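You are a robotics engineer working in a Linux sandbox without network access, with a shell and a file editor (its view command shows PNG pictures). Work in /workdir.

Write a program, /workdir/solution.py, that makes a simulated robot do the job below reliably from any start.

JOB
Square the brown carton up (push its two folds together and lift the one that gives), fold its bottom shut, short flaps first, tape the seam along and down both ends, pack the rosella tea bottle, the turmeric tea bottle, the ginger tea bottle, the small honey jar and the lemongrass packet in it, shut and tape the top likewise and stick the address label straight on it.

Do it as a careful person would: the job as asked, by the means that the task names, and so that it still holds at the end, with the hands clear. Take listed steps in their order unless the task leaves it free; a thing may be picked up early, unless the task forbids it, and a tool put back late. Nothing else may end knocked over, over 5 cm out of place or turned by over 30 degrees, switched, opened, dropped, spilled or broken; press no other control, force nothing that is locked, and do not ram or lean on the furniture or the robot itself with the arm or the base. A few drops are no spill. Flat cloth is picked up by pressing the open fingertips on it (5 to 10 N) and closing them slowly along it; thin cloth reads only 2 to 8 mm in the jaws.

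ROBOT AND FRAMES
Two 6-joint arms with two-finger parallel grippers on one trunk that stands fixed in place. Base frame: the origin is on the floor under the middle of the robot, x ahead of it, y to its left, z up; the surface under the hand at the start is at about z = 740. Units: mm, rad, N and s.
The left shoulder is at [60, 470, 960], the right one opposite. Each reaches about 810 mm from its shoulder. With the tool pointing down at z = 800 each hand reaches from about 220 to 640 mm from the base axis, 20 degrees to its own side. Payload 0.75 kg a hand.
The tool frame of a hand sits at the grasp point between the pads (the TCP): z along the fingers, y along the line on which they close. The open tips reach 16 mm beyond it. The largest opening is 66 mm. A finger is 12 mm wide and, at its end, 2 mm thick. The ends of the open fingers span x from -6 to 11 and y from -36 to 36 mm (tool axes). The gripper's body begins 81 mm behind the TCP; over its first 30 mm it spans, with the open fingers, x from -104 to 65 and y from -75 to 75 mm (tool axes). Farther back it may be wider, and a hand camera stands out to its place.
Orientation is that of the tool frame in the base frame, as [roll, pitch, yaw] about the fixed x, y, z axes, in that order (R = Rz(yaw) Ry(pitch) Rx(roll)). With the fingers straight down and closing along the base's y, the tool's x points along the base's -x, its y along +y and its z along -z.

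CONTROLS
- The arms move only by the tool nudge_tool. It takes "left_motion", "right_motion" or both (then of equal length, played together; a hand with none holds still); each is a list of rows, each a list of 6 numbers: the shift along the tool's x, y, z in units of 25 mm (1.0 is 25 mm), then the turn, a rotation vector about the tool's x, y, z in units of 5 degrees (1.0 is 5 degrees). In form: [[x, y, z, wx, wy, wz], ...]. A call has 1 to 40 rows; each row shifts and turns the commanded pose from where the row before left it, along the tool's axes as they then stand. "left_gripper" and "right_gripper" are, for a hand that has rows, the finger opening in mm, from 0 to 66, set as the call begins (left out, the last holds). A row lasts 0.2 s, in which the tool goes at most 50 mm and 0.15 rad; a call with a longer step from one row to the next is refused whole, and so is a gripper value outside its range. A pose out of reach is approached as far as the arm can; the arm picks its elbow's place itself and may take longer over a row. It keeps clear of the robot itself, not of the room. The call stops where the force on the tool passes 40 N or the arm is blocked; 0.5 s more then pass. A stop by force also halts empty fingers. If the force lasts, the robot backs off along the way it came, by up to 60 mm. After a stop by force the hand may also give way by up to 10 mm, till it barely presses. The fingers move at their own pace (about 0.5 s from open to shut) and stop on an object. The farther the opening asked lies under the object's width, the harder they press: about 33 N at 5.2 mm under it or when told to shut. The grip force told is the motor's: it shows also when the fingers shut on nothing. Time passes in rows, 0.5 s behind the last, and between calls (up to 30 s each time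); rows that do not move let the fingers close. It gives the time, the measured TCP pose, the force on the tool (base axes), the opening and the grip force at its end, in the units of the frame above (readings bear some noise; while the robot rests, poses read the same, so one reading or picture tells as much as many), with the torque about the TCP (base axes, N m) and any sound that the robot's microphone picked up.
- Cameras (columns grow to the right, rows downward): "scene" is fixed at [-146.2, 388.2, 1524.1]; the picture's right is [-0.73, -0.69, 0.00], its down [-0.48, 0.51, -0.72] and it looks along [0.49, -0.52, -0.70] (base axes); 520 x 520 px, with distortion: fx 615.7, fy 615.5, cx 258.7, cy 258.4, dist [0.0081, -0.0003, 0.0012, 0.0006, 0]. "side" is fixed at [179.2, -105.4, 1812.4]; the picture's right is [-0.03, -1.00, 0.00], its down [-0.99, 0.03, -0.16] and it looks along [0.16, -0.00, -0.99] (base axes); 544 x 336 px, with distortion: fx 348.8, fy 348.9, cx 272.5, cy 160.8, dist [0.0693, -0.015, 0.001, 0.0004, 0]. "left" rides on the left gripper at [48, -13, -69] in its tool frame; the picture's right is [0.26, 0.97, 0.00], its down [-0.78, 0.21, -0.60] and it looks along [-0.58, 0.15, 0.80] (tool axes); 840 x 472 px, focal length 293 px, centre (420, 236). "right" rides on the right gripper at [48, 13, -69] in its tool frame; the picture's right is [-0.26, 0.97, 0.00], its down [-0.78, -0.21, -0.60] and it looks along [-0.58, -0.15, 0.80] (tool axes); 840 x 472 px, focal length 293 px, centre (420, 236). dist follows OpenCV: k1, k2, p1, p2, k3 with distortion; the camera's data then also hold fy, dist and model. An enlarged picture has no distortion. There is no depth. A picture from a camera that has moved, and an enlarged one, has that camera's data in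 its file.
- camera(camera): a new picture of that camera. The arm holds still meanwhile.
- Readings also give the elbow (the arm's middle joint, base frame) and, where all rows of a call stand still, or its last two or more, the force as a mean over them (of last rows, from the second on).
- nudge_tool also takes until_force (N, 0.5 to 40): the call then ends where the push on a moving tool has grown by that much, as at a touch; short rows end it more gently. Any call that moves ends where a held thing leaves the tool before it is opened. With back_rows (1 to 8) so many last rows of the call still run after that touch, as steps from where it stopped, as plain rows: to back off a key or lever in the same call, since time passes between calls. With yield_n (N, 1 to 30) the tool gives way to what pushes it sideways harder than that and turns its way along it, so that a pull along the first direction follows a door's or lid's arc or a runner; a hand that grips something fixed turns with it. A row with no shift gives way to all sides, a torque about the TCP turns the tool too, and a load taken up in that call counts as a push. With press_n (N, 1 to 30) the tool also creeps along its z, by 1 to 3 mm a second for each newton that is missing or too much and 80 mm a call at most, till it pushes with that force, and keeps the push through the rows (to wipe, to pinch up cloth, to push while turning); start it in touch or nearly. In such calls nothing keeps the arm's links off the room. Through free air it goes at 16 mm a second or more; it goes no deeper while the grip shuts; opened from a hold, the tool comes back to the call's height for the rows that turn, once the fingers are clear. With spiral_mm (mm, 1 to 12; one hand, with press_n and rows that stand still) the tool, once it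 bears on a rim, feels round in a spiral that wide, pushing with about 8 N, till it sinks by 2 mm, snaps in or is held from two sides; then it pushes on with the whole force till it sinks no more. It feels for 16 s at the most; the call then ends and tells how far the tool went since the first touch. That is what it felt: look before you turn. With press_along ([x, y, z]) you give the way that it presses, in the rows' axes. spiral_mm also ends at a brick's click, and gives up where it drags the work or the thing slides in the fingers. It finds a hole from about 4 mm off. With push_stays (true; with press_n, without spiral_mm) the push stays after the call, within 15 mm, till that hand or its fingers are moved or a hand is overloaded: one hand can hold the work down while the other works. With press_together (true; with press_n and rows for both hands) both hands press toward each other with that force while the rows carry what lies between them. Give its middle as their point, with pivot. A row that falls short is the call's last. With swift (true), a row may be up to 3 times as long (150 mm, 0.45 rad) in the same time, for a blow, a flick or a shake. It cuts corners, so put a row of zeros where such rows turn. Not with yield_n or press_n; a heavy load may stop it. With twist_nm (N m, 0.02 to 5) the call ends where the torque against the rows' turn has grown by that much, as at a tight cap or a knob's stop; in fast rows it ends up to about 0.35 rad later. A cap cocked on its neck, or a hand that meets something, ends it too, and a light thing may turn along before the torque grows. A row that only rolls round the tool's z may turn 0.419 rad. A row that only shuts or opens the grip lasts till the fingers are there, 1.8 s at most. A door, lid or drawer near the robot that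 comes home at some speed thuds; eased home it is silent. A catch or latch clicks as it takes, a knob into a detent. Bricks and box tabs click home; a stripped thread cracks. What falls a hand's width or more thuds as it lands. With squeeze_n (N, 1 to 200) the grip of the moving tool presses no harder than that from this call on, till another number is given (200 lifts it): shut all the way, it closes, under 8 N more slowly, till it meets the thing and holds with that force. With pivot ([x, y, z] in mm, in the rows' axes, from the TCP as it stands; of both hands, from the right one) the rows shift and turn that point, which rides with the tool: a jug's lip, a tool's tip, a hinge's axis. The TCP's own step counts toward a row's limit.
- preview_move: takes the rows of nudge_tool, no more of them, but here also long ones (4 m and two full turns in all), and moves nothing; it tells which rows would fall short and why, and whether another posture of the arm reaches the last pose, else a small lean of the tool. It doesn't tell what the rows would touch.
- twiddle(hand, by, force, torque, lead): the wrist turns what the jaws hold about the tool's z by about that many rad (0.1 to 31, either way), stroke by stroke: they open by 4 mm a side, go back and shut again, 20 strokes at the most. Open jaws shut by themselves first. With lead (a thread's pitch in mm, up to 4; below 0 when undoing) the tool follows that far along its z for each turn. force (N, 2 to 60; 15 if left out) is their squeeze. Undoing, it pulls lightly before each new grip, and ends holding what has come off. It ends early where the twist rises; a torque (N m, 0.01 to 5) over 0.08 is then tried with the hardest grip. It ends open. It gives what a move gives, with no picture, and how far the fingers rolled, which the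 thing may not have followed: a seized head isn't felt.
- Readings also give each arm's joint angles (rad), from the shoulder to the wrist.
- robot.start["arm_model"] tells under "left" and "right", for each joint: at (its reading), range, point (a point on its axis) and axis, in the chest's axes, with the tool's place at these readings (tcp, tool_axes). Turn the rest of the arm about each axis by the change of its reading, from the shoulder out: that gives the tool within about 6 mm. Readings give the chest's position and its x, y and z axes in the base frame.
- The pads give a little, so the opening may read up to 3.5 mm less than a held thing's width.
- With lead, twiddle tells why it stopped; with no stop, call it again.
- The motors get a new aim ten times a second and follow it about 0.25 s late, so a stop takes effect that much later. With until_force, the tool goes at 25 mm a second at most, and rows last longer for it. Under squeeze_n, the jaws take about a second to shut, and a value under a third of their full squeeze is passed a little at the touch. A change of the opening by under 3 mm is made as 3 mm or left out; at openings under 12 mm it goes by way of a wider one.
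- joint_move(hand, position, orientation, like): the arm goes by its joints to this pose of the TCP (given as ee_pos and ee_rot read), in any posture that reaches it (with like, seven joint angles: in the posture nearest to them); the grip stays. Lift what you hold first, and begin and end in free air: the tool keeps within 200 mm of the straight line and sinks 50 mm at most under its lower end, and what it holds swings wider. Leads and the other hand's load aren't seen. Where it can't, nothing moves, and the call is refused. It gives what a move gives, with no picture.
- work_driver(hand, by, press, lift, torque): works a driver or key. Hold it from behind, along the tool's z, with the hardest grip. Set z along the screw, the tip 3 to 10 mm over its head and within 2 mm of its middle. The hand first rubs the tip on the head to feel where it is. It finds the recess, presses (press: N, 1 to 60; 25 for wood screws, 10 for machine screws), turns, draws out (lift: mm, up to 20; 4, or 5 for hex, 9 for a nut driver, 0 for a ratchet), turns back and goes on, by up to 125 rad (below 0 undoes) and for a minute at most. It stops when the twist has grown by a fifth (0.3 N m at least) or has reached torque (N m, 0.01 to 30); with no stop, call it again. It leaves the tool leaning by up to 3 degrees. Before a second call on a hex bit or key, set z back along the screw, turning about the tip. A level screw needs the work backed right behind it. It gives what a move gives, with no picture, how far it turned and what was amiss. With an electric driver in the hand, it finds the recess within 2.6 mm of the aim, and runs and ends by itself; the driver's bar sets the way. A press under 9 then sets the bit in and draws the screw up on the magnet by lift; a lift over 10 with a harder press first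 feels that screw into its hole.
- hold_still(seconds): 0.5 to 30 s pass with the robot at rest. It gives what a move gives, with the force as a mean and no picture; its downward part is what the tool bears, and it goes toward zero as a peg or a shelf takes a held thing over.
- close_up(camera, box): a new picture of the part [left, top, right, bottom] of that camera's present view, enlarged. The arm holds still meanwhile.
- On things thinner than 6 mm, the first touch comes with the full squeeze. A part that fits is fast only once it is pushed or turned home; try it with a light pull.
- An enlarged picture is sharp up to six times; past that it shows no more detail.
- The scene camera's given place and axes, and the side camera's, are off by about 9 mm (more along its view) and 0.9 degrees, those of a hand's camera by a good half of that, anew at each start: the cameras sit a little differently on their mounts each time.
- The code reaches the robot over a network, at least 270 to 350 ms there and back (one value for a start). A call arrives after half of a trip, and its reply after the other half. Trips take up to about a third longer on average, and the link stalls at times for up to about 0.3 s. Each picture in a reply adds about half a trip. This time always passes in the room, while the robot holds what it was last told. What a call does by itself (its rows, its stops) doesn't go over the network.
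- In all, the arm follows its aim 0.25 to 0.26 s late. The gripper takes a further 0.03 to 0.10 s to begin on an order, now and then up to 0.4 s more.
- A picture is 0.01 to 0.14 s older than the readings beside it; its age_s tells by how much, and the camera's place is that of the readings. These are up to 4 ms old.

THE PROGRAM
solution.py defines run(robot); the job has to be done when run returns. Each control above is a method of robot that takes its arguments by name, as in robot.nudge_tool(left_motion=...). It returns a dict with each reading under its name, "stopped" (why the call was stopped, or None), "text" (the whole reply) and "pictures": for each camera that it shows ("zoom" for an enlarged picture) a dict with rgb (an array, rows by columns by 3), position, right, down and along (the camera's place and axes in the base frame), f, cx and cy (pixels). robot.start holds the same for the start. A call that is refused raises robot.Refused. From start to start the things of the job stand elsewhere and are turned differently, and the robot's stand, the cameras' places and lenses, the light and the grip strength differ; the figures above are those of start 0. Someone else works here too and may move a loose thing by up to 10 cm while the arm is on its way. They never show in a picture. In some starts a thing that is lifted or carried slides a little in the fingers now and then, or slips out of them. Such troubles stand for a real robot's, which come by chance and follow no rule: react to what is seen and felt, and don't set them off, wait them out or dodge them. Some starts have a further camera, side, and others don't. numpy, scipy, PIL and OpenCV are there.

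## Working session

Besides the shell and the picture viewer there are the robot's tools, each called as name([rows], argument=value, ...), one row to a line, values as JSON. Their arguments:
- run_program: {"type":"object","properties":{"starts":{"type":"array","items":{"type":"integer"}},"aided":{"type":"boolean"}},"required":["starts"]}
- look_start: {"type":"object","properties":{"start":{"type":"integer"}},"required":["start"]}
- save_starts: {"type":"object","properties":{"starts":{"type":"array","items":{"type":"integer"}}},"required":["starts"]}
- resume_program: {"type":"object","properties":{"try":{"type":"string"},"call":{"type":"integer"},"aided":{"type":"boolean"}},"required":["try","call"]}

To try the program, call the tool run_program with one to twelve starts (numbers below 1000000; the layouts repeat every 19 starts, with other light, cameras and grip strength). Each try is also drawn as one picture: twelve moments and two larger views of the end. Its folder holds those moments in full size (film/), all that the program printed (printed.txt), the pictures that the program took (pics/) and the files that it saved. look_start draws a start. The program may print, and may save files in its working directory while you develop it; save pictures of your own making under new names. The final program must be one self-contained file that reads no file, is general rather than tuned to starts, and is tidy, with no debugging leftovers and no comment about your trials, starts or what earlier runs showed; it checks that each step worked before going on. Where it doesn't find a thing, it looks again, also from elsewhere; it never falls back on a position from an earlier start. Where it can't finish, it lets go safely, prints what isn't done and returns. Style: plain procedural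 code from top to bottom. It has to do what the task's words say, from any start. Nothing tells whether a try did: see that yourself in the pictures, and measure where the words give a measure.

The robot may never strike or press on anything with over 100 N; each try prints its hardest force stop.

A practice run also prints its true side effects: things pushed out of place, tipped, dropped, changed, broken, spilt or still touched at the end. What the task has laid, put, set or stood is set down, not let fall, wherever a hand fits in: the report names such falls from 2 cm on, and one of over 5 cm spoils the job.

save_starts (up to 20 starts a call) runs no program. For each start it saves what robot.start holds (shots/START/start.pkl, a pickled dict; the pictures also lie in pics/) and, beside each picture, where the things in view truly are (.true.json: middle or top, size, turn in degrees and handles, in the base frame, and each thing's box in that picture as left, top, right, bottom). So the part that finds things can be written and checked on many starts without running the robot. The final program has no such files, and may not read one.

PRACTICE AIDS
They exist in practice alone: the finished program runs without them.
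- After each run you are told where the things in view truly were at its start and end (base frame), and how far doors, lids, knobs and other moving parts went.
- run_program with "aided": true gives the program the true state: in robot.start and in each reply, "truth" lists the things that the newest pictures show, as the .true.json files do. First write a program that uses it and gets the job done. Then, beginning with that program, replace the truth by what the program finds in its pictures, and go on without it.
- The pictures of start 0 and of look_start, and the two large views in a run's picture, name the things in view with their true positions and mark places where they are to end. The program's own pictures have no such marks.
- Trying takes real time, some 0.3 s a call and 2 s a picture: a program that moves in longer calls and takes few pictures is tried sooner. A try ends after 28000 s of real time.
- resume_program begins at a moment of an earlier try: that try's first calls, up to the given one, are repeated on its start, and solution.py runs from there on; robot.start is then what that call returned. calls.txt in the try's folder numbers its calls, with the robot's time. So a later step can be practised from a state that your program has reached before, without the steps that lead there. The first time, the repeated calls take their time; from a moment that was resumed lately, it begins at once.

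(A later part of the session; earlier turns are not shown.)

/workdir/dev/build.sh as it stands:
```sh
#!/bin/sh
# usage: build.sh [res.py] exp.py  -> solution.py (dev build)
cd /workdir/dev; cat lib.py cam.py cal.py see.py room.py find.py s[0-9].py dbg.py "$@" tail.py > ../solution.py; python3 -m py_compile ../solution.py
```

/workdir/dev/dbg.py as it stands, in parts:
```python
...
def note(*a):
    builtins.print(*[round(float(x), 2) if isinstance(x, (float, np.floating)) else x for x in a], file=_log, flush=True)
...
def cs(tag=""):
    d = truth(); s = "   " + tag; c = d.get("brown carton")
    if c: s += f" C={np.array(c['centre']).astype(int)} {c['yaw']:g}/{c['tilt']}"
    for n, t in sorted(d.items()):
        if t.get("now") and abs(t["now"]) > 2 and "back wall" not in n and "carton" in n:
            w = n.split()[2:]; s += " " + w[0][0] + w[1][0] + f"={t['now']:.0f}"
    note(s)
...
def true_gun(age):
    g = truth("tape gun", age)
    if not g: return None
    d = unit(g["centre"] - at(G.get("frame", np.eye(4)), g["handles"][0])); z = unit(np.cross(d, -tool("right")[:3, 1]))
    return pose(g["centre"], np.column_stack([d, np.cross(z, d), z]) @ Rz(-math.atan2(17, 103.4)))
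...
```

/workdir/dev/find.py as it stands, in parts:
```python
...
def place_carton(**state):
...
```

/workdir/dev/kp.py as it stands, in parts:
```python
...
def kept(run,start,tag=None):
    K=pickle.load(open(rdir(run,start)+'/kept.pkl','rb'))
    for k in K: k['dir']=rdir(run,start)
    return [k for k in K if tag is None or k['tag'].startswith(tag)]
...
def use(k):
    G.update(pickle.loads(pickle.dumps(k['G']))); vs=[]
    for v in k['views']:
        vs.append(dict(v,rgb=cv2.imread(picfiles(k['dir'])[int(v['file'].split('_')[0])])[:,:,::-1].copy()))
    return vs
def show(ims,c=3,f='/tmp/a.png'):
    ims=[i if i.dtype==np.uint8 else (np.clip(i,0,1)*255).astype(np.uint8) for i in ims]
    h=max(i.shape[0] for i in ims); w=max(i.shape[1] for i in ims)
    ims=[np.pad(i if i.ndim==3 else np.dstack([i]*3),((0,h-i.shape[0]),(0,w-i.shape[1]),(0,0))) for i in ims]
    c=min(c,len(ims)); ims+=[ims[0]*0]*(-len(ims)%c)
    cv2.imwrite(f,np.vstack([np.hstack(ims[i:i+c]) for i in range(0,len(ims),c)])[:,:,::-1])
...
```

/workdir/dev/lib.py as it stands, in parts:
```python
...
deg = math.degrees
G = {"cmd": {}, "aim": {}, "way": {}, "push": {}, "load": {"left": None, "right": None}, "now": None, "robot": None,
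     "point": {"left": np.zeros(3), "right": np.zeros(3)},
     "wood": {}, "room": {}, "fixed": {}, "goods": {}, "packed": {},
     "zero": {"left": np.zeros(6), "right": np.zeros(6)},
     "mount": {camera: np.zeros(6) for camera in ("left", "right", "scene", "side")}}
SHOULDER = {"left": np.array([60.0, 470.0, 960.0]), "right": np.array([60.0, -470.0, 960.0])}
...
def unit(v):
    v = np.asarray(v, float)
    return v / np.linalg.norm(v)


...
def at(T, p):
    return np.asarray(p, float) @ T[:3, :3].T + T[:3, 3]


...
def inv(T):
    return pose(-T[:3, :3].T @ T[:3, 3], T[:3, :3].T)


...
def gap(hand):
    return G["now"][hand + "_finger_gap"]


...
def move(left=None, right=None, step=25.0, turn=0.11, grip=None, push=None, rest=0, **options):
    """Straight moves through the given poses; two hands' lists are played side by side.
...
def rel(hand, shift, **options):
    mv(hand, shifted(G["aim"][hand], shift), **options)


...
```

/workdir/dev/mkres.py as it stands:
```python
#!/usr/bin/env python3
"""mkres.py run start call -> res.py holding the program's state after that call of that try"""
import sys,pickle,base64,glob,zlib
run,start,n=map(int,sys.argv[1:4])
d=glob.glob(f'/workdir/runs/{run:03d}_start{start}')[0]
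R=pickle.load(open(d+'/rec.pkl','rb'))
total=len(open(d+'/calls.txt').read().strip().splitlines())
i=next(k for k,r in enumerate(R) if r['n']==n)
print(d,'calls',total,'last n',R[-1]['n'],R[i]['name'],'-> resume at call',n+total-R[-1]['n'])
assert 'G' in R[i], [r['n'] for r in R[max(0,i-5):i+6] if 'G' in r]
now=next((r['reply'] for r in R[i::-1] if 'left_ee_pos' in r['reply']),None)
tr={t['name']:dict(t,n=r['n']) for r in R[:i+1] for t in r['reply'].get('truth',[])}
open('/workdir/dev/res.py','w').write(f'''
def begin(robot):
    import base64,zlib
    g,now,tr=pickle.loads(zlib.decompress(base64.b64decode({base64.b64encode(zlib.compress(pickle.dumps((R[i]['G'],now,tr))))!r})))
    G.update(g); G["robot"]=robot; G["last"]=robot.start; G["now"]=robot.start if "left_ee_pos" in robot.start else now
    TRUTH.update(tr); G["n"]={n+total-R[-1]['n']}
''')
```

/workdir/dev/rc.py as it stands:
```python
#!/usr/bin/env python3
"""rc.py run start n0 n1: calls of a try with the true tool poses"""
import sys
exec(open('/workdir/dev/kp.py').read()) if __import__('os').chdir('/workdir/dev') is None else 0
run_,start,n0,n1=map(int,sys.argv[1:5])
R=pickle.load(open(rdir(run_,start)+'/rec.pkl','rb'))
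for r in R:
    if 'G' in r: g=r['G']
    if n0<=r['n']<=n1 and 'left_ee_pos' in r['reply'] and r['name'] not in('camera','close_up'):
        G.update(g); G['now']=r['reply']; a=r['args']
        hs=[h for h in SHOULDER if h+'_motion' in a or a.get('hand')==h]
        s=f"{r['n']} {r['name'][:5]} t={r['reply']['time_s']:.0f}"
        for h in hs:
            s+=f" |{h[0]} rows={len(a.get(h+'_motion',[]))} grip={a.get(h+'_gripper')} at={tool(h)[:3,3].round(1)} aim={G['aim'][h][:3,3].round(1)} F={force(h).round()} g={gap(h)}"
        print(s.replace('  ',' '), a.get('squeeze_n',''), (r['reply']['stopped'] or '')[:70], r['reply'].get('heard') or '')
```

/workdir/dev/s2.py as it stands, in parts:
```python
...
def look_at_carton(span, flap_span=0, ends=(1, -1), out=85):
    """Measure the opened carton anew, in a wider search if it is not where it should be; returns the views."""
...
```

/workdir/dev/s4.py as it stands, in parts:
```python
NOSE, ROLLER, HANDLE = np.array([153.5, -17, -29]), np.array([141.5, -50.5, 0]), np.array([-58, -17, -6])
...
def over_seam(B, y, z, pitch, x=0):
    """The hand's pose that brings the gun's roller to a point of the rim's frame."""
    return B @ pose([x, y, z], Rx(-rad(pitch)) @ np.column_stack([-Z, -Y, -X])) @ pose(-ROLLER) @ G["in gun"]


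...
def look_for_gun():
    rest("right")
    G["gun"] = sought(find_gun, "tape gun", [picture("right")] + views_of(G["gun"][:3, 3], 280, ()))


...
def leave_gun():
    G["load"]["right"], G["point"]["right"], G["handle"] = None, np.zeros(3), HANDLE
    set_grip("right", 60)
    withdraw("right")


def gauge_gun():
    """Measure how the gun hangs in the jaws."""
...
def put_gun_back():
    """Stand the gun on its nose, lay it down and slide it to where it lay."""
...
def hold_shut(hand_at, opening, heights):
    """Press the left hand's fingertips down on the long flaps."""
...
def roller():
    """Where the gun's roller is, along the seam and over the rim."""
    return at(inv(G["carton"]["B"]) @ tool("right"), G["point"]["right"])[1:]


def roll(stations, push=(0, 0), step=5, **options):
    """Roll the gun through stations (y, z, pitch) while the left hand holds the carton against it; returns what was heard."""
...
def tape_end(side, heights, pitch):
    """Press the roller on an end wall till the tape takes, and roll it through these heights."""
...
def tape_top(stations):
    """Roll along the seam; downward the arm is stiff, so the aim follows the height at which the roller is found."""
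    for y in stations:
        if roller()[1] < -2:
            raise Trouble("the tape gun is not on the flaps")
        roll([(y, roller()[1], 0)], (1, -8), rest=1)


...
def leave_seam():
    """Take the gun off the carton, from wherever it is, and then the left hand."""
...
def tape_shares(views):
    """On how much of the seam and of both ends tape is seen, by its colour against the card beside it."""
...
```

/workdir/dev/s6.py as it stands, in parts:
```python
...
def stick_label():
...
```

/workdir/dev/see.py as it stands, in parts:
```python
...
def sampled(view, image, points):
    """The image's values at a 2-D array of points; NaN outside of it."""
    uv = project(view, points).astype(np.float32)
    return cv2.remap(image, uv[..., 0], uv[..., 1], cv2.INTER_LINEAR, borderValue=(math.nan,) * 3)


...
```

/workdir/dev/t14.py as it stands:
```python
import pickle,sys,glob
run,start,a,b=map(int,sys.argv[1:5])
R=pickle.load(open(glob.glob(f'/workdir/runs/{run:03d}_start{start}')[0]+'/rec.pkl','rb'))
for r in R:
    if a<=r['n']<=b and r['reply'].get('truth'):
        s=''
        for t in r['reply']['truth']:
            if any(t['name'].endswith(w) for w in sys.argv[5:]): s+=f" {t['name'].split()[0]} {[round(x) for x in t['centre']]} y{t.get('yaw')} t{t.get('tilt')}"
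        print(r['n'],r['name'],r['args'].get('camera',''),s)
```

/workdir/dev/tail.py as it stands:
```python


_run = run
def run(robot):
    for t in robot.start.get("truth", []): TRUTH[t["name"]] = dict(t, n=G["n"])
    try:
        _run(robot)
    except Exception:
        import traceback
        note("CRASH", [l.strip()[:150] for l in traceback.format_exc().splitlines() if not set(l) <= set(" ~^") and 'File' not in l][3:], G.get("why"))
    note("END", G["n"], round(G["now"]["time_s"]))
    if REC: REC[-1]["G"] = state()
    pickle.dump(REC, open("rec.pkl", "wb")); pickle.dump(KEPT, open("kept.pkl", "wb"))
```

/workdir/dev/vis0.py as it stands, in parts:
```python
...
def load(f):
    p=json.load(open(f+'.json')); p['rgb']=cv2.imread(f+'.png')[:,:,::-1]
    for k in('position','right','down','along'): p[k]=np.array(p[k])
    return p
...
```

```bash
cd /workdir/dev
cat > e40.py <<'E'
def tr(tag):
    B = G["carton"]["B"]; T = true_gun(0); s = f"  {tag} fk {roller().round().astype(int)} g {gap('right'):.1f} {G['now'].get('heard') or ''}"
    if T is not None:
        K = inv(B) @ T; s += f" true {at(K, ROLLER).round().astype(int)} psi {deg(math.atan2(-K[1,0], -K[2,0])):.0f} side {deg(math.asin(K[0,0])):.0f}"
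    note(s)
def r2(stations, push=(0, 0), step=5, **o):
    B = G["carton"]["B"]; f = B[:3, :3] @ [0, *push]
    move(G["aim"]["left"], [over_seam(B, *s) for s in stations], step, push={"right": f, "left": [0, 0, -14]}, **o)
    tr(f"{stations[-1]} {push[0]}")
def run(robot):
    begin(robot)
    for pitch, push in ((-24, 6.5), (-24, 4.5), (-24, 9), (-32, 6.5), (-32, 9), (-16, 6.5)):
        note("trial", pitch, push)
        r2([(-140, -56, pitch), (-124, -56, pitch)], step=6)
        r2([(-124, -56, pitch)], (push, 0), rest=3)
        for z in (-44, -32, -20, -8):
            r2([(-124, z, pitch)], (push, 0))
        r2([(-140, -8, pitch)], step=6)
        cs()
        gauge_gun()
    try: lay_tape2()
    except Trouble as why: note("TROUBLE", why)
    leave_seam(); gauge_gun(); put_gun_back(); leave_gun(); look_for_gun()
    place_carton(flaps=[70, 70, 90, 90])
    tape_shares(look_at_carton(15, 30, out=160))
    place_carton(flaps=[90, 90, 90, 90])
    G["step"] = 9; note("== 9")
    stick_label()
def lay_tape2():
    pitch = -24
    roll([(-140, 6, pitch), (-128, 22, pitch / 2), (-118, 34, 0)], step=4)
    gauge_gun()
    roll([(-105, 28, 0), (-101, 13, 0)], step=3)
    tape_top((-101, -101, -80, -48))
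    rel("left", [0, 0, 0], rest=2)
    rel("left", [0, 20, 35], step=10)
    hold_shut(beside_seam, 0, ((30, 0), (2, 0), (2, 12)))
    tape_top((-10, 30, 70, 100, 116))
    roll([(130, 24, 5), (138, 18, 60)], turn=0.06)
    gauge_gun()
    roll([(140, 0, 60)])
    tape_end(1, (-19, -57), 60)
    for pitch in (48, 40, 33, 26):
        if "snap" in roll([(124, -57, pitch)], (-6, 0), turn=0.03):
            return
E
./mkres.py 76 3 928 || ./mkres.py 76 3 925; ./rc.py 76 3 922 929 | cut -c1-150; cat dry.py | head -60
```

```text
/workdir/runs/076_start3 calls 1316 last n 1316 camera -> resume at call 928
922 nudge t=1752 |l rows=4 grip=66.0 at=[ 303.7 -145.3 901.9] aim=[ 305.5 -146.  911.3] F=[ 0. -2. 10.] g=65.9   
923 nudge t=1754 |l rows=6 grip=66.0 at=[ 303.5 -145.7 890.9] aim=[ 305.5 -146.  895.3] F=[-2. 7. 19.] g=65.9   
924 nudge t=1756 |l rows=3 grip=66.0 at=[ 303.8 -147.1 890.9] aim=[ 305.5 -146.  893.3] F=[ 1. -3. 23.] g=65.9   
925 nudge t=1760 |r rows=16 grip=None at=[ 565.6 -259.8 1005.5] aim=[ 565.6 -259.6 1004.6] F=[-11. -1. -6.] g=21.8   
929 nudge t=1763 |l rows=6 grip=None at=[ 303.6 -147.9 890.9] aim=[ 305.5 -146.  893.3] F=[ 0. -4. 21.] g=65.9 |r rows=6 grip=None at=[ 562.4 -259.9 9
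#!/usr/bin/env python3
"""dry.py [run start call | start]: kinematic dry run of ../solution.py with frozen truth"""
import sys,pickle,glob,os,numpy as np,json,runpy
sys.path.insert(0,'/workdir/dev')
from lib import *
a=list(map(int,sys.argv[1:]))
class R:
    class Refused(Exception): pass
    def __init__(s):
        st=a[1] if len(a)==3 else a[0]
        try: s0=pickle.load(open(f'/workdir/shots/{st}/start.pkl','rb'))
        except FileNotFoundError: s0=pickle.load(open(f'/workdir/shots/{st%19}/start.pkl','rb'))
        s.pics=s0['pictures']; s.now={k:v for k,v in s0.items() if k!='pictures'}; s.truth={}
        from lay import things
        s.truth=things(st%19); s.truth.setdefault('blue tape gun',{'name':'blue tape gun','centre':[372.,-471,769],'yaw':10.,'tilt':0,'handles':[[283.,-504,769]]}); s.start=dict(s0,truth=list(s.truth.values()))
        if len(a)==3:
            d=glob.glob(f'/workdir/runs/{a[0]:03d}_start{a[1]}')[0]; REC=pickle.load(open(d+'/rec.pkl','rb'))
            i=a[2]-1-(len(open(d+'/calls.txt').read().strip().splitlines())-len(REC))
            for r in REC[:i+1]:
                if 'left_ee_pos' in r['reply']: s.now=dict(r['reply'])
                s.truth.update({t['name']:t for t in r['reply'].get('truth',[])})
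            s.start=dict(s.now,truth=list(s.truth.values()))
        s.T={h:pose(s.now[h+'_ee_pos'],Rot.from_euler('xyz',s.now[h+'_ee_rot']).as_matrix()) for h in SHOULDER}
        if len(a)==3: s.T=dict(REC[i]['G']['cmd'])
        s.q={h:np.delete(np.array(s.now[h+'_joint angles']),2) for h in SHOULDER}; s.n=0
    def reply(s,dt):
        s.n+=1; r=s.now=dict(s.now,stopped=None,truth=list(s.truth.values())); r['time_s']+=dt
        for h in SHOULDER:
            r[h+'_ee_pos']=list(s.T[h][:3,3]); r[h+'_ee_rot']=list(Rot.from_matrix(s.T[h][:3,:3]).as_euler('xyz')); r[h+'_joint angles']=list(np.insert(s.q[h],2,0))
        return r
    def nudge_tool(s,**k):
        for h in SHOULDER:
            for row in k.get(h+'_motion',[]):
                n=len(k[h+'_motion']); row=np.array(row)
                if np.linalg.norm(row[:3])>2 or np.linalg.norm(row[3:])*rad(5)>0.15: print('DRY: row too long',row)
                s.T[h]=s.T[h]@pose(row[:3]*25,Rot.from_rotvec(row[3:]*rad(5)).as_matrix())
                q=follow(h,[s.T[h]],s.q[h],0)
                if q is None: print('DRY: unreachable',h,s.T[h][:3,3].round())
                else: s.q[h]=q[0]
            if h+'_gripper' in k:
                s.now[h+'_finger_gap']=k[h+'_gripper']; s.held=getattr(s,'held',{}); s.held.pop(h,None)
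                for nm,t in s.truth.items():
                    if k[h+'_gripper']==0 and any(w in nm for w in('bottle','jar','packet')) and np.linalg.norm(np.array(t['centre'][:2])-s.T[h][:2,3])<35:
                        s.held[h]=(nm,inv(s.T[h])@pose(t['centre'],Rz(rad(t['yaw'])))); s.now[h+'_finger_gap']=t['size'][1]-1
            if h in getattr(s,'held',{}):
                nm,D=s.held[h]; M=s.T[h]@D; s.truth[nm]=dict(s.truth[nm],centre=list(M[:3,3]),yaw=deg(math.atan2(M[1,0],M[0,0])))
        return s.reply(1+0.2*n)
    def joint_move(s,hand,position,orientation,like):
        s.T[hand]=pose(position,Rot.from_euler('xyz',orientation).as_matrix()); s.q[hand]=np.delete(like,2); return s.reply(3)
    def hold_still(s,seconds): return s.reply(seconds)
    def camera(s,camera): return {'pictures':{camera:s.pics[camera]},'truth':list(s.truth.values())}
    def close_up(s,camera,box): return {'pictures':{'zoom':s.pics[camera]},'truth':list(s.truth.values())}
os.makedirs('/tmp/dry',exist_ok=True); r=R(); os.chdir('/tmp/dry')
m=runpy.run_path('/workdir/solution.py'); m['run'](r)
L=open('log.txt').read().splitlines(); print('dry: calls',r.n,'time %.0f'%r.now['time_s'],'| last:',L[-1][:500] if L else '')
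```

```bash
cd /workdir/dev; cat > smoke.py <<'E'
def gauge_gun(): pass
def look_for_gun(): pass
def look_at_carton(*a, **k): return []
def sought(f, what, views): return G["label"]
def views_of(*a, **k): return []
def keep(*a): pass
_hs = hold_shut
def hold_shut(*a):
    try: _hs(*a)
    except Trouble as w: note("smoke", w)
def tape_top(s): roll([(s[-1], 12, 0)])
def roll(stations, push=(0, 0), step=5, **o):
    r2(stations, push, step, **o); return "rip snap"
def holds_gun(): return True
E
./build.sh res.py e40.py smoke.py; python3 dry.py 76 3 928 2>&1 | tail -5; tail -22 /tmp/dry/log.txt | cut -c1-220; ./build.sh res.py e40.py
```

```text
dry: calls 113 time 2052 | last: END 1042 2052
  (140, 0, 60) 0 fk [139  11] g 21.8  true [  -3 -149  -57] psi -17 side -0
  (124, -19, 60) 0 fk [123  -2] g 21.8  true [   0 -149  -57] psi -17 side 0
  (124, -19, 60) -6.5 fk [96  7] g 21.8  true [  -5 -149  -57] psi -17 side -0
  (124, -57, 60) -6.5 fk [ 95 -37] g 21.8  true [  -9 -149  -57] psi -17 side -1
  (124, -57, 48) -6 fk [ 94 -33] g 21.8  true [  -4 -149  -57] psi -17 side -0
gun turned by 0
taped [0.0, 0.0, 0.0]
== 9
label plan 10.0 (20, 0, 1)
label gripped #1012 t=1973 |l [516 123 820] e=[ 3 -3  6] F=[ 0 -3 22] g=0.0
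     label [ 86.8 400.4 -65.5] yaw 32.7 tilt 0
press 38 #1026 t=2014 |l [ 274 -175  896] e=[-2 -2  5] F=[ 0 -3 22] g=0.0 |r [ 362 -214  890] e=[-2 -1 -6] F=[-11  -1  -6] g=44.0
    C=[ 308 -233  807] 155.2/90 bb=90 bt=90 fb=90 ft=90 lb=90 lt=90 lw=89 rb=90 rt=90 rw=89
     label [ 86.8 400.4 -65.5] yaw 32.7 tilt 0
press 0 #1029 t=2020 |l [ 274 -175  896] e=[-2 -2  5] F=[ 0 -3 22] g=0.0 |r [ 327 -199  891] e=[-2 -1 -6] F=[-11  -1  -6] g=44.0
    C=[ 308 -233  807] 155.2/90 bb=90 bt=90 fb=90 ft=90 lb=90 lt=90 lw=89 rb=90 rt=90 rw=89
     label [ 86.8 400.4 -65.5] yaw 32.7 tilt 0
press -38 #1035 t=2035 |l [201 -88 984] e=[-1  1 21] F=[ 0 -3 22] g=12.0 |r [ 293 -183  891] e=[-2 -1 -6] F=[-11  -1  -6] g=44.0
    C=[ 308 -233  807] 155.2/90 bb=90 bt=90 fb=90 ft=90 lb=90 lt=90 lw=89 rb=90 rt=90 rw=89
     label [ 86.8 400.4 -65.5] yaw 32.7 tilt 0
     label [ 86.8 400.4 -65.5] yaw 32.7 tilt 0
END 1042 2052
```

resume_program(try="076_start3", call=928, aided=true)

```text
start 3: the program ran to its end; ended at 1830 s after 51 calls; force stops 1, the hardest at 40 N; side effects: order carton back top is still touched; order carton front top is still touched; order gun is still touched; picture: runs/077_start3/film.png
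truly, at the start (base frame, mm): brown carton middle [349.0, -175.0, 742.0], turned -75.0 degrees; rosella tea bottle middle [310.0, 1.0, 795.0], turned 140.0 degrees; brown carton inside top [291.0, -190.0, 818.0], turned -75.0 degrees; turmeric tea bottle middle [402.0, 162.0, 795.0], turned 49.0 degrees; ginger tea bottle middle [344.0, 283.0, 795.0], turned -18.0 degrees; small honey jar middle [407.0, 50.0, 772.0], turned -82.0 degrees; lemongrass packet middle [466.0, 251.0, 770.0], turned 174.0 degrees; address label middle [572.0, 131.0, 815.0], turned -82.0 degrees; brown carton left wall middle [340.0, -141.0, 748.0], turned to 2.0 degrees (shut 90.0, open 0.0); brown carton left top flap middle [436.0, -114.0, 748.0], turned to 0.0 degrees (shut 90.0, open 0.0); brown carton front top flap middle [449.0, -147.0, 742.0], turned to 0.0 degrees (shut 90.0, open 0.0); brown carton back wall middle [389.0, -319.0, 751.0], turned to 178.0 degrees (shut 90.0, open 0.0); brown carton left bottom flap middle [243.0, -167.0, 748.0], turned to 0.0 degrees (shut 90.0, open 0.0); brown carton front bottom flap middle [249.0, -202.0, 742.0], turned to 0.0 degrees (shut 90.0, open 0.0); brown carton back top flap middle [489.0, -292.0, 751.0], turned to 0.0 degrees (shut 90.0, open 0.0); brown carton back bottom flap middle [288.0, -347.0, 751.0], turned to 0.0 degrees (shut 90.0, open 0.0)
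truly, at the end (base frame, mm): brown carton middle [304.0, -233.0, 807.0], turned 154.0 degrees; rosella tea bottle middle [359.0, -129.0, 799.0], turned 127.0 degrees; brown carton inside top [337.0, -164.0, 748.0], turned 154.0 degrees; turmeric tea bottle middle [339.0, -175.0, 799.0], turned -62.0 degrees; ginger tea bottle middle [302.0, -208.0, 799.0], turned 177.0 degrees; small honey jar middle [394.0, -156.0, 779.0], turned -75.0 degrees; lemongrass packet middle [305.0, -122.0, 777.0], turned -118.0 degrees; address label middle [572.0, 131.0, 815.0], turned -82.0 degrees; brown carton right top flap middle [271.0, -131.0, 869.0], turned to 89.5 degrees (shut 90.0, open 0.0); brown carton back top flap middle [353.0, -129.0, 876.0], turned to 85.7 degrees (shut 90.0, open 0.0); brown carton front top flap middle [320.0, -199.0, 876.0], turned to 85.5 degrees (shut 90.0, open 0.0); blue tape gun middle [568.0, -272.0, 930.0], turned 153.0 degrees; brown carton left top flap middle [403.0, -197.0, 869.0], turned to 89.5 degrees (shut 90.0, open 0.0); brown carton right wall middle [236.0, -115.0, 807.0], turned to 89.2 degrees (shut 90.0, open 0.0); brown carton back wall middle [370.0, -94.0, 807.0], turned to 90.8 degrees (shut 90.0, open 0.0); brown carton right bottom flap middle [271.0, -131.0, 745.0], turned to 89.7 degrees (shut 90.0, open 0.0)
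truly, parts that move: brown carton left wall turns from 90 (shut) to 0 (open) degrees: 2 at the start, 2 to 89.2 on the way, 89.2 at the end; brown carton left top flap turns from 90 (shut) to 0 (open) degrees: 0 at the start, 0 to 138.2 on the way, 89.5 at the end; brown carton front top flap turns from 90 (shut) to 0 (open) degrees: 0 at the start, -33.2 to 90.3 on the way, 85.5 at the end; brown carton back wall turns from 90 (shut) to 0 (open) degrees: 178 at the start, 90.8 to 178 on the way, 90.8 at the end; brown carton left bottom flap turns from 90 (shut) to 0 (open) degrees: 0 at the start, 0 to 90 on the way, 89.7 at the end; brown carton front bottom flap turns from 90 (shut) to 0 (open) degrees: 0 at the start, 0 to 90.3 on the way, 90 at the end; brown carton back top flap turns from 90 (shut) to 0 (open) degrees: 0 at the start, -37.6 to 90.3 on the way, 85.7 at the end; brown carton back bottom flap turns from 90 (shut) to 0 (open) degrees: 0 at the start, 0 to 90.3 on the way, 90 at the end
```

```bash
cd /workdir/dev; cut -c1-200 ../runs/077_start3/log.txt | sed 's/  */ /g'
```

```text
trial -24 6.5
 (-124, -56, -24) 0 fk [-125 -56] g 21.8 true [ 0 -127 -55] psi -23 side 0
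 (-124, -56, -24) 6.5 fk [-114 -54] g 22.6 rip true [ 1 -124 -59] psi -21 side -0
 (-124, -44, -24) 6.5 fk [-112 -42] g 22.6 true [ 4 -126 -50] psi -20 side 0
 (-124, -32, -24) 6.5 fk [-112 -29] g 22.6 true [ 6 -124 -37] psi -21 side 1
 (-124, -20, -24) 6.5 fk [-111 -18] g 22.6 true [ 5 -125 -26] psi -20 side 0
 (-124, -8, -24) 6.5 fk [-110 -6] g 22.6 true [ 4 -124 -14] psi -20 side 0
 (-140, -8, -24) 0 fk [-140 -5] g 22.2 true [ 9 -147 -10] psi -21 side 3
 C=[ 304 -232 807] 154.2/90 bt=90 ft=90 lt=90 rb=90 rt=90 rw=89
gauge [3. 1.4 1. 1.5] 0.63
 gun off: centre [ 2.1 1.7 -1.3] roller [ 0.7 -2.1 0.3]
trial -24 4.5
 (-124, -56, -24) 0 fk [-126 -56] g 21.8 true [ -3 -127 -55] psi -23 side -0
 (-124, -56, -24) 4.5 fk [-122 -55] g 22.2 true [ -1 -124 -55] psi -23 side -0
 (-124, -44, -24) 4.5 fk [-121 -45] g 22.2 true [ -2 -124 -46] psi -22 side -1
 (-124, -32, -24) 4.5 fk [-121 -33] g 22.2 true [ -2 -125 -35] psi -22 side -0
 (-124, -20, -24) 4.5 fk [-120 -19] g 22.2 true [ 0 -126 -22] psi -22 side -0
 (-124, -8, -24) 4.5 fk [-119 -5] g 22.2 true [ 0 -122 -6] psi -23 side -0
 (-140, -8, -24) 0 fk [-142 -6] g 22.2 true [ -2 -145 -6] psi -22 side 0
 C=[ 304 -232 807] 154.2/90 bt=90 ft=90 lt=90 rb=90 rt=90 rw=89
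gauge [0.2 0. 0.1 0.5] 0.63
 gun off: centre [ 2.5 1.7 -1.5] roller [ 1.4 -1.2 -0.9]
trial -24 9
 (-124, -56, -24) 0 fk [-125 -56] g 22.2 true [ -4 -127 -56] psi -22 side -1
 (-124, -56, -24) 9 fk [-109 -51] g 23.7 true [ 1 -125 -61] psi -20 side -1
 (-124, -44, -24) 9 fk [-108 -42] g 23.7 true [ 2 -125 -53] psi -19 side -1
 (-124, -32, -24) 9 fk [-107 -29] g 23.7 rip true [ 2 -126 -40] psi -19 side -1
 (-124, -20, -24) 9 fk [-107 -16] g 23.7 true [ 2 -125 -28] psi -19 side -1
 (-124, -8, -24) 9 fk [-107 -5] g 23.7 rip true [ 2 -125 -17] psi -19 side -1
 (-140, -8, -24) 0 fk [-141 -7] g 22.2 true [ 16 -141 -8] psi -23 side 6
 C=[ 304 -232 807] 154.2/90 bt=90 ft=90 lt=90 rb=90 rt=90 rw=89
gauge [ 6.1 4.7 -0.5 -0.1] 0.6
 gun off: centre [ 4.4 3. -3.2] roller [ 3.5 0.3 -3.8]
trial -32 6.5
 (-124, -56, -32) 0 fk [-125 -55] g 22.2 snap true [ -7 -125 -51] psi -31 side -1
 (-124, -56, -32) 6.5 fk [-118 -55] g 22.6 rip true [ -4 -122 -55] psi -30 side -1
 (-124, -44, -32) 6.5 fk [-115 -44] g 22.6 true [ -4 -124 -47] psi -29 side -1
 (-124, -32, -32) 6.5 fk [-115 -30] g 22.6 true [ -5 -125 -35] psi -29 side -2
 (-124, -20, -32) 6.5 fk [-114 -16] g 22.9 true [ -4 -125 -22] psi -28 side -2
 (-124, -8, -32) 6.5 fk [-114 -6] g 22.9 true [ -4 -124 -11] psi -29 side -2
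 (-140, -8, -32) 0 fk [-141 -6] g 22.6 true [ -2 -148 -9] psi -29 side 1
 C=[ 304 -232 807] 154.2/90 bt=90 ft=90 lt=90 rb=90 rt=90 rw=89
gauge [ 0.7 -0.5 2.1 2.1] 0.56
 gun off: centre [ 2.9 3.5 -1.8] roller [ 1.9 0.6 -0.9]
trial -32 9
 (-124, -56, -32) 0 fk [-124 -55] g 22.6 true [ -2 -125 -52] psi -31 side -0
 (-124, -56, -32) 9 fk [-116 -54] g 23.7 true [ -1 -124 -59] psi -29 side -1
 (-124, -44, -32) 9 fk [-114 -41] g 23.7 true [ -1 -125 -48] psi -28 side -2
 (-124, -32, -32) 9 fk [-112 -32] g 23.7 rip true [ -3 -126 -40] psi -28 side -2
 (-124, -20, -32) 9 fk [-112 -18] g 24.1 true [ -2 -125 -26] psi -28 side -2
 (-124, -8, -32) 9 fk [-111 -6] g 24.1 rip true [ -2 -125 -14] psi -28 side -2
 (-140, -8, -32) 0 fk [-142 -8] g 22.6 true [ 10 -141 -7] psi -31 side 4
 C=[ 304 -232 807] 154.2/90 bt=90 ft=90 lt=90 rb=90 rt=90 rw=89
gauge [ 3.3 1.7 1.3 -0.2] 0.54
 gun off: centre [ 2.5 2.9 -1.3] roller [1.5 0.4 1.2]
trial -16 6.5
CRASH ['move(G["aim"]["left"], [over_seam(B, *s) for s in stations], step, push={"right": f, "left": [0, 0, -14]}, **o)', 'raise Trouble(f"a move was stopped ({stopped})")', '<run_path>.Trouble: a mov
END 979 1830
```

```bash
cd /workdir/dev; ./rc.py 77 3 974 980 | cut -c1-330; tail -3 ../runs/077_start3/calls.txt | cut -c1-400; python3 - <<'E'
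import pickle
R=pickle.load(open('/workdir/runs/077_start3/rec.pkl','rb'))
print(R[-1]['reply']['stopped'])
for r in R:
    if r['name']=='nudge_tool': print(r['n'],[round(x) for x in r['reply']['left_contact_force']],[round(x) for x in r['reply']['right_contact_force']],[round(x) for x in r['reply']['left_ee_pos']], end=' | ')
E
```

```text
974 nudge t=1826 |l rows=3 grip=None at=[ 304.2 -147.4 890.9] aim=[ 305.5 -146.  893.3] F=[ 1. -3. 22.] g=65.9 |r rows=3 grip=None at=[ 580.1 -254.3 1031.4] aim=[ 585.8 -265.7 1032.7] F=[-7. -3. -7.] g=24.1   rip
975 nudge t=1827 |l rows=3 grip=None at=[ 304.2 -147.4 890.9] aim=[ 305.5 -146.  893.3] F=[ 0. -2. 21.] g=65.9 |r rows=3 grip=None at=[ 600.7 -274.8 1033.5] aim=[ 600.3 -272.4 1032.7] F=[-14. -1. -7.] g=22.6   
979 nudge t=1830 |l rows=12 grip=None at=[ 305.1 -147.9 894.5] aim=[ 305.1 -147.9 894.5] F=[-0. 1. 4.] g=65.9 |r rows=12 grip=None at=[ 595.7 -270.3 996.6] aim=[ 595.7 -270.3 996.6] F=[-15. -0. -6.] g=22.6  stopped in row 3 (right hand): the force on the tool passed its limit  snap
977 1827.8 s close_up
978 1828.3 s camera
979 1830.0 s nudge_tool
stopped in row 3 (right hand): the force on the tool passed its limit at 40 N (the readings are from after the stop); the commanded pose is now the measured one
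929 [1, -4, 20] [16, 1, -5] [300, -151, 896] | 930 [2, -3, 22] [17, -1, -4] [300, -151, 896] | 931 [0, -3, 21] [6, -2, -10] [300, -151, 896] | 932 [1, -3, 21] [6, -1, -10] [300, -151, 896] | 933 [0, -4, 21] [6, -2, -9] [300, -151, 896] | 934 [1, -3, 22] [6, -1, -10] [300, -151, 896] | 935 [1, -4, 21] [-12, -1, -6] [300, -151, 896] | 939 [1, -3, 20] [16, 0, -4] [300, -151, 896] | 940 [1, -3, 22] [16, 0, -5] [300, -151, 896] | 941 [2, -3, 21] [6, -2, -10] [300, -151, 896] | 942 [0, -4, 21] [5, -1, -9] [300, -151, 896] | 943 [1, -4, 21] [9, -1, -9] [300, -151, 896] | 944 [0, -3, 21] [6, -1, -8] [300, -151, 896] | 945 [1, -3, 21] [-14, 0, -8] [300, -151, 896] | 949 [0, -3, 22] [15, 1, -4] [300, -151, 896] | 950 [0, -3, 21] [10, -2, -6] [300, -151, 896] | 951 [0, -3, 22] [8, -2, -10] [300, -151, 896] | 952 [0, -4, 21] [7, -2, -10] [300, -151, 896] | 953 [1, -3, 22] [8, -2, -9] [300, -151, 896] | 954 [0, -2, 20] [8, -2, -8] [300, -151, 896] | 955 [1, -3, 21] [-15, -2, -7] [300, -151, 896] | 959 [2, -3, 21] [20, 1, -5] [300, -151, 896] | 960 [0, -3, 22] [23, -1, -3] [300, -151, 896] | 961 [1, -3, 22] [7, -1, -9] [300, -151, 896] | 962 [0, -4, 20] [6, -2, -9] [300, -151, 896] | 963 [0, -3, 22] [-6, -3, -8] [300, -151, 896] | 964 [1, -3, 21] [-13, -4, -9] [300, -151, 896] | 965 [0, -3, 20] [-16, -1, -8] [300, -151, 896] | 969 [1, -3, 21] [22, 1, -5] [300, -151, 896] | 970 [0, -2, 21] [3, -2, -8] [300, -151, 896] | 971 [1, -3, 21] [6, -1, -10] [300, -151, 896] | 972 [1, -3, 21] [5, -2, -9] [300, -151, 896] | 973 [1, -3, 22] [-13, -3, -8] [300, -151, 896] | 974 [1, -3, 22] [-7, -3, -7] [300, -151, 896] | 975 [0, -2, 21] [-14, -1, -7] [300, -151, 896] | 979 [0, 1, 4] [-15, 0, -6] [301, -151, 899] | 
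```

```bash
cd /workdir/dev; cat kp.py; grep -n "^def " cam.py see.py find.py room.py s1.py s2.py s3.py s5.py | cut -c1-140
```

```text
"""load the program's modules and the kept views of a try"""
import sys,pickle,glob,os,time
_M='lib cam cal see room find'.split()+[os.path.basename(f)[:-3] for f in sorted(glob.glob('/workdir/dev/s[0-9].py'))]
for _f in _M: exec(compile(open(f'/workdir/dev/{_f}.py').read(),_f,'exec'))
np.set_printoptions(precision=2,suppress=True,linewidth=200)
def note(*a): print(*[round(float(x),2) if isinstance(x,(float,np.floating)) else x for x in a])
keep=st=cs=audit_goods=audit_carton=lambda *a,**k:0
def show_frame(T): return f"({T[0,3]:.1f},{T[1,3]:.1f},{deg(math.atan2(-T[0,1],T[1,1])):.1f})"
def rdir(run,start): return glob.glob(f'/workdir/runs/{run:03d}_start{start}')[0]
def kept(run,start,tag=None):
    K=pickle.load(open(rdir(run,start)+'/kept.pkl','rb'))
    for k in K: k['dir']=rdir(run,start)
    return [k for k in K if tag is None or k['tag'].startswith(tag)]
import functools
@functools.lru_cache(None)
def picfiles(d):
    ns=[r['n'] for r in pickle.load(open(d+'/rec.pkl','rb')) if r['name'] in('camera','close_up')]
    fs=sorted(glob.glob(d+'/pics/*.png'),key=lambda f:int(os.path.basename(f).split('_')[0]))
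    return dict(zip(ns[::-1],fs[::-1]))
def use(k):
    G.update(pickle.loads(pickle.dumps(k['G']))); vs=[]
    for v in k['views']:
        vs.append(dict(v,rgb=cv2.imread(picfiles(k['dir'])[int(v['file'].split('_')[0])])[:,:,::-1].copy()))
    return vs
def show(ims,c=3,f='/tmp/a.png'):
    ims=[i if i.dtype==np.uint8 else (np.clip(i,0,1)*255).astype(np.uint8) for i in ims]
    h=max(i.shape[0] for i in ims); w=max(i.shape[1] for i in ims)
    ims=[np.pad(i if i.ndim==3 else np.dstack([i]*3),((0,h-i.shape[0]),(0,w-i.shape[1]),(0,0))) for i in ims]
    c=min(c,len(ims)); ims+=[ims[0]*0]*(-len(ims)%c)
    cv2.imwrite(f,np.vstack([np.hstack(ims[i:i+c]) for i in range(0,len(ims),c)])[:,:,::-1])
def outline(v,parts,col=(0,255,0)):
    im=v['rgb'].copy() if 'im' not in v else v['im']
    for p in parts: cv2.polylines(im,[cv2.convexHull((project(v,p)*8).astype(np.int32))],True,col,1,cv2.LINE_AA,3)
    return im
cam.py:3:def small(x):
cam.py:7:def camera_pose(view, zero, mount):
cam.py:14:def as_view(camera, p):
cam.py:26:def picture(camera, box=None):
cam.py:32:def project(view, points):
cam.py:44:def rays(view, pixels):
cam.py:51:def close_view(camera, point, radius):
see.py:3:def tint(view):
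see.py:9:def sampled(view, image, points):
see.py:15:def grid(xs, ys, z, mm):
see.py:20:def learn_wood(views):
see.py:28:def ramp(value, none, full):
see.py:42:def is_robot(c):
see.py:46:def chart(views, colour, points):
see.py:57:def beyond(u, v, centre, half, radius=0):
see.py:63:def places(values, points, shapes, yaws=(0,), number=1, allowed=True):
see.py:85:def block(xs, ys, zs):
see.py:89:def drum(centre, radius, zs):
see.py:94:def nudged(T, x):
see.py:99:def hidden(eye, points, panels):
see.py:111:def profiles(view, image, model, x, reach, panels):
see.py:137:def fit(views, model, spans, panels=None, dark=False):
see.py:158:def sharpest(views, point, number=20):
see.py:165:def refined(views, T, parts, spans, **options):
find.py:17:def heading_of(T):
find.py:21:def wrapped(angle, period=2 * math.pi):
find.py:25:def find_table(views):
find.py:39:def on_table(points, margin=0):
find.py:44:def find_flat(views):
find.py:62:def find_gun(views):
find.py:76:def find_label(views):
find.py:90:def spots_of(views, kind, xs, ys, number, floor=TABLE):
find.py:100:def pinned(views, kind, T, span=4):
find.py:104:def stand_good(name, T):
find.py:111:def find_goods(views):
find.py:128:def panels_of(B, shear, flaps, depth):
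find.py:142:def place_carton(**state):
find.py:152:def fit_carton(views, span, flap_span):
room.py:6:def solid(T, xs, ys, zs, radius=0):
room.py:12:def furnish(near, far):
room.py:20:def hand_balls(hand, opening):
room.py:32:def carried(T, balls):
room.py:36:def arm_balls(hand, q, opening):
room.py:42:def distance(balls, solids):
room.py:51:def obstacles(*without):
room.py:55:def posture(hand, T, flip=False):
room.py:63:def room_for(hand, poses, opening, solids, load=None):
room.py:72:def route(hand, start, goal):
room.py:98:def set_grip(hand, opening, **options):
room.py:102:def go(hand, T, opening=None, flip=False):
room.py:113:def rest(*hands):
room.py:119:def withdraw(*hands):
room.py:129:def tip_at(point, R, end=(4, 0, 16)):
room.py:134:def bearing(hand, point):
s1.py:25:def views_of(point, radius, hands=SHOULDER):
s1.py:29:def calibrate():
s1.py:59:def sought(finder, what, views):
s1.py:74:def survey():
s1.py:85:def look_for_goods():
s1.py:91:def kind_of(name):
s1.py:95:def good_balls(name):
s1.py:102:def opening_for(name):
s1.py:106:def grips(hand, name, depth, leans=(0, 12, 24, 36, 48), T=None, without=()):
s1.py:119:def take(hand, name, P):
s1.py:142:def holds(hand, name):
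s1.py:146:def gauge_good(hand, name, D):
s1.py:166:def set_down(hand, Q, opening, aside=(0, 0, 0)):
s1.py:182:def carry(hand, name, P, path, spot, opening, aside=(0, 0, 0)):
s1.py:199:def carry_path(hand, name, P, spot):
s1.py:213:def transfer_plan(name, spots):
s1.py:222:def transfer(name, spots):
s1.py:233:def free_spots(name, xs, ys, cost, busy):
s1.py:246:def in_the_way(name, T, busy, margin):
s1.py:252:def first_to_move(name):
s1.py:259:def make_room(busy):
s2.py:10:def folds(opening, tilt):
s2.py:16:def fold_hands(F, points, leans, turn):
s2.py:21:def lying_frame(F, shear):
s2.py:26:def tube_balls(B, shear):
s2.py:31:def flat_balls(F):
s2.py:36:def fixtures():
s2.py:40:def opened_poses(F0, F1, turn):
s2.py:47:def pinch_pose(B, tilt=0, back=0):
s2.py:53:def tipped(B, degrees):
s2.py:59:def standing_path(B):
s2.py:77:def squaring_plan():
s2.py:99:def flat_room(F0, F1, turn):
s2.py:104:def drag_path(F, goal):
s2.py:119:def busy_balls(plan):
s2.py:130:def fit_to_open(F, plan):
s2.py:135:def look_for_flat():
s2.py:141:def drag(goal):
s2.py:157:def touch(hand, T):
s2.py:170:def open_tube(F1, turn):
s2.py:202:def views_from_above(ends, out):
s2.py:214:def look_at_carton(span, flap_span=0, ends=(1, -1), out=85):
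s2.py:227:def square_up():
s2.py:247:def lift_tube():
s2.py:278:def stand_up():
s2.py:294:def pivot_pose(C, back=0):
s3.py:6:def edge_on(out, lean, camera):
s3.py:11:def on_flap(B, out, fold, reach, R, clear, end=(2, 0, 15), along=0):
s3.py:19:def work_flaps(fingers, folds_, push=0, clear=2):
s3.py:30:def fold_short_flaps():
s3.py:52:def crease(side, peak):
s3.py:75:def level_short_flaps():
s3.py:92:def fold_long_flaps():
s3.py:109:def fold_flaps():
s3.py:131:def spread_flaps(peak):
s5.py:13:def roll_pose(C, turn, back=0):
s5.py:19:def clamp(stations, back=0, squeeze=8, **options):
s5.py:29:def roll_over():
s5.py:47:def turn_over():
s5.py:64:def berth_for(name):
s5.py:82:def packing_plan(name, T, S, D):
s5.py:96:def hand_over_spots(name, S, D):
s5.py:110:def rename(a, b):
s5.py:117:def pack_good(name):
s5.py:147:def look_inside():
s5.py:163:def pack():
```

```bash
cd /workdir/dev; cat > /tmp/w.py <<'E'
exec(open('/workdir/dev/kp.py').read())
ims=[]
for run,start,ns in ((76,3,(990,1079,1168)),(71,3,range(395,430)),(71,12,range(385,420))):
  for k in kept(run,start,'carton'):
    if k['n'] in ns:
        vs=use(k); B=G['carton']['B']
        for side in(-1,1):
            P=at(B,[[(x,side*113.5,z) for x in np.arange(-55,55,.6)] for z in np.arange(10,-135,-.6)])
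            v=max(vs,key=lambda v:unit(v['T'][:3,3]-P.mean((0,1)))@B[:3,1]*side*(v['camera'] in SHOULDER))
            im=sampled(v,v['rgb'].astype(np.float32),P).astype(np.uint8).copy()
            for z in range(0,-131,-10): cv2.line(im,(0,int((10-z)/.6)),(8+8*(z%50==0),int((10-z)/.6)),(255,0,0))
            ims.append(im)
show(ims,6); print(len(ims))
E
python3 /tmp/w.py
```

```text
10
```

View /tmp/a.png

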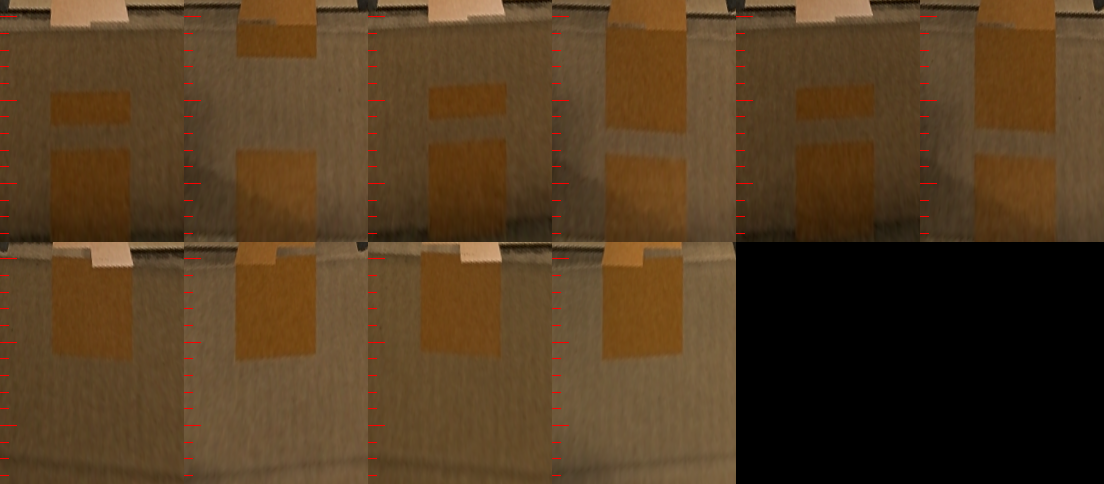

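```bash
cd /workdir/dev; python3 t14.py 77 3 929 957 "brown carton" | awk '{print $1,$4,$5,$6,$7}' | tr '\n' ';'; echo; python3 t14.py 71 3 354 385 "brown carton" | awk '{print $1,$4,$5,$6,$7}' | tr '\n' ';'; echo; ./rc.py 71 3 355 358 | cut -c1-130;  ./rc.py 71 3 380 384 | cut -c1-130
```

```text
929 [304, -233, 807] y154.0;930 [304, -233, 807] y154.0;931 [304, -233, 807] y154.0;932 [304, -233, 807] y154.0;933 [304, -233, 807] y154.0;934 [304, -233, 807] y154.0;935 [304, -233, 807] y154.0;936 brown [304, -233, 807];937 brown [304, -233, 807];938 brown [304, -233, 807];939 [304, -233, 807] y154.0;940 [304, -233, 807] y154.0;941 [304, -233, 807] y154.0;942 [304, -233, 807] y154.0;943 [304, -233, 807] y154.0;944 [304, -233, 807] y154.0;945 [304, -233, 807] y154.0;946 brown [304, -233, 807];947 brown [304, -233, 807];948 brown [304, -233, 807];949 [304, -233, 807] y154.0;950 [304, -233, 807] y154.0;951 [304, -233, 807] y154.0;952 [304, -233, 807] y154.0;953 [304, -233, 807] y154.0;954 [304, -233, 807] y154.0;955 [304, -233, 807] y154.0;956 brown [304, -233, 807];957 brown [304, -233, 807];
354 brown [311, -238, 881];355 [311, -238, 881] y-21.0;356 [311, -238, 881] y-21.0;357 [311, -238, 881] y-21.0;358 [311, -238, 881] y-21.0;359 brown [311, -238, 881];360 brown [311, -238, 881];361 brown [311, -238, 881];362 [311, -238, 881] y-21.0;363 [311, -238, 881] y-21.0;364 [311, -238, 881] y-21.0;365 [311, -238, 881] y-21.0;366 [311, -238, 881] y-21.0;367 [311, -238, 881] y-21.0;368 [311, -238, 881] y-21.0;369 [311, -238, 881] y-21.0;370 [311, -238, 881] y-21.0;371 [310, -240, 881] y-21.0;372 [310, -241, 881] y-21.0;373 [310, -241, 881] y-21.0;374 [310, -241, 881] y-21.0;375 [310, -241, 881] y-21.0;376 [310, -241, 881] y-21.0;377 [310, -241, 881] y-21.0;378 [310, -241, 881] y-21.0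;379 brown [310, -241, 881];380 brown [310, -241, 881];381 brown [310, -241, 881];382 [310, -241, 881] y-21.0;383 [310, -241, 881] y-21.0;384 [310, -241, 881] y-21.0;385 [310, -241, 881] y-21.0;
355 nudge t=708 |l rows=6 grip=None at=[ 305.4 -153.1 964.9] aim=[ 305.5 -150.5 962.3] F=[ 1. -10. 24.] g=65.9 |r rows=6 grip=None
356 nudge t=709 |l rows=4 grip=None at=[ 325.4 -144.3 964.6] aim=[ 305.5 -150.5 962.3] F=[-2. 12. 21.] g=65.9 |r rows=4 grip=None 
357 nudge t=712 |l rows=12 grip=None at=[ 325.4 -144.4 964.5] aim=[ 305.5 -150.5 962.3] F=[-3. 12. 20.] g=65.9 |r rows=12 grip=Non
358 nudge t=720 |l rows=31 grip=None at=[ 306.6 -152.4 964.7] aim=[ 305.5 -150.5 962.3] F=[-2. 4. 22.] g=65.9 |r rows=31 grip=None
382 nudge t=769 |l rows=4 grip=None at=[ 369.6 -115.6 964.7] aim=[ 369.3 -113.1 963.6] F=[-3. 4. 23.] g=0.0 |r rows=4 grip=None at
383 nudge t=772 |l rows=7 grip=None at=[ 369.6 -115.6 964.7] aim=[ 369.3 -113.1 963.6] F=[-2. 4. 23.] g=0.0 |r rows=7 grip=None at
384 nudge t=773 |l rows=4 grip=None at=[ 369.6 -115.6 964.9] aim=[ 369.3 -113.1 963.6] F=[-1. 6. 22.] g=0.0 |r rows=4 grip=None at
```

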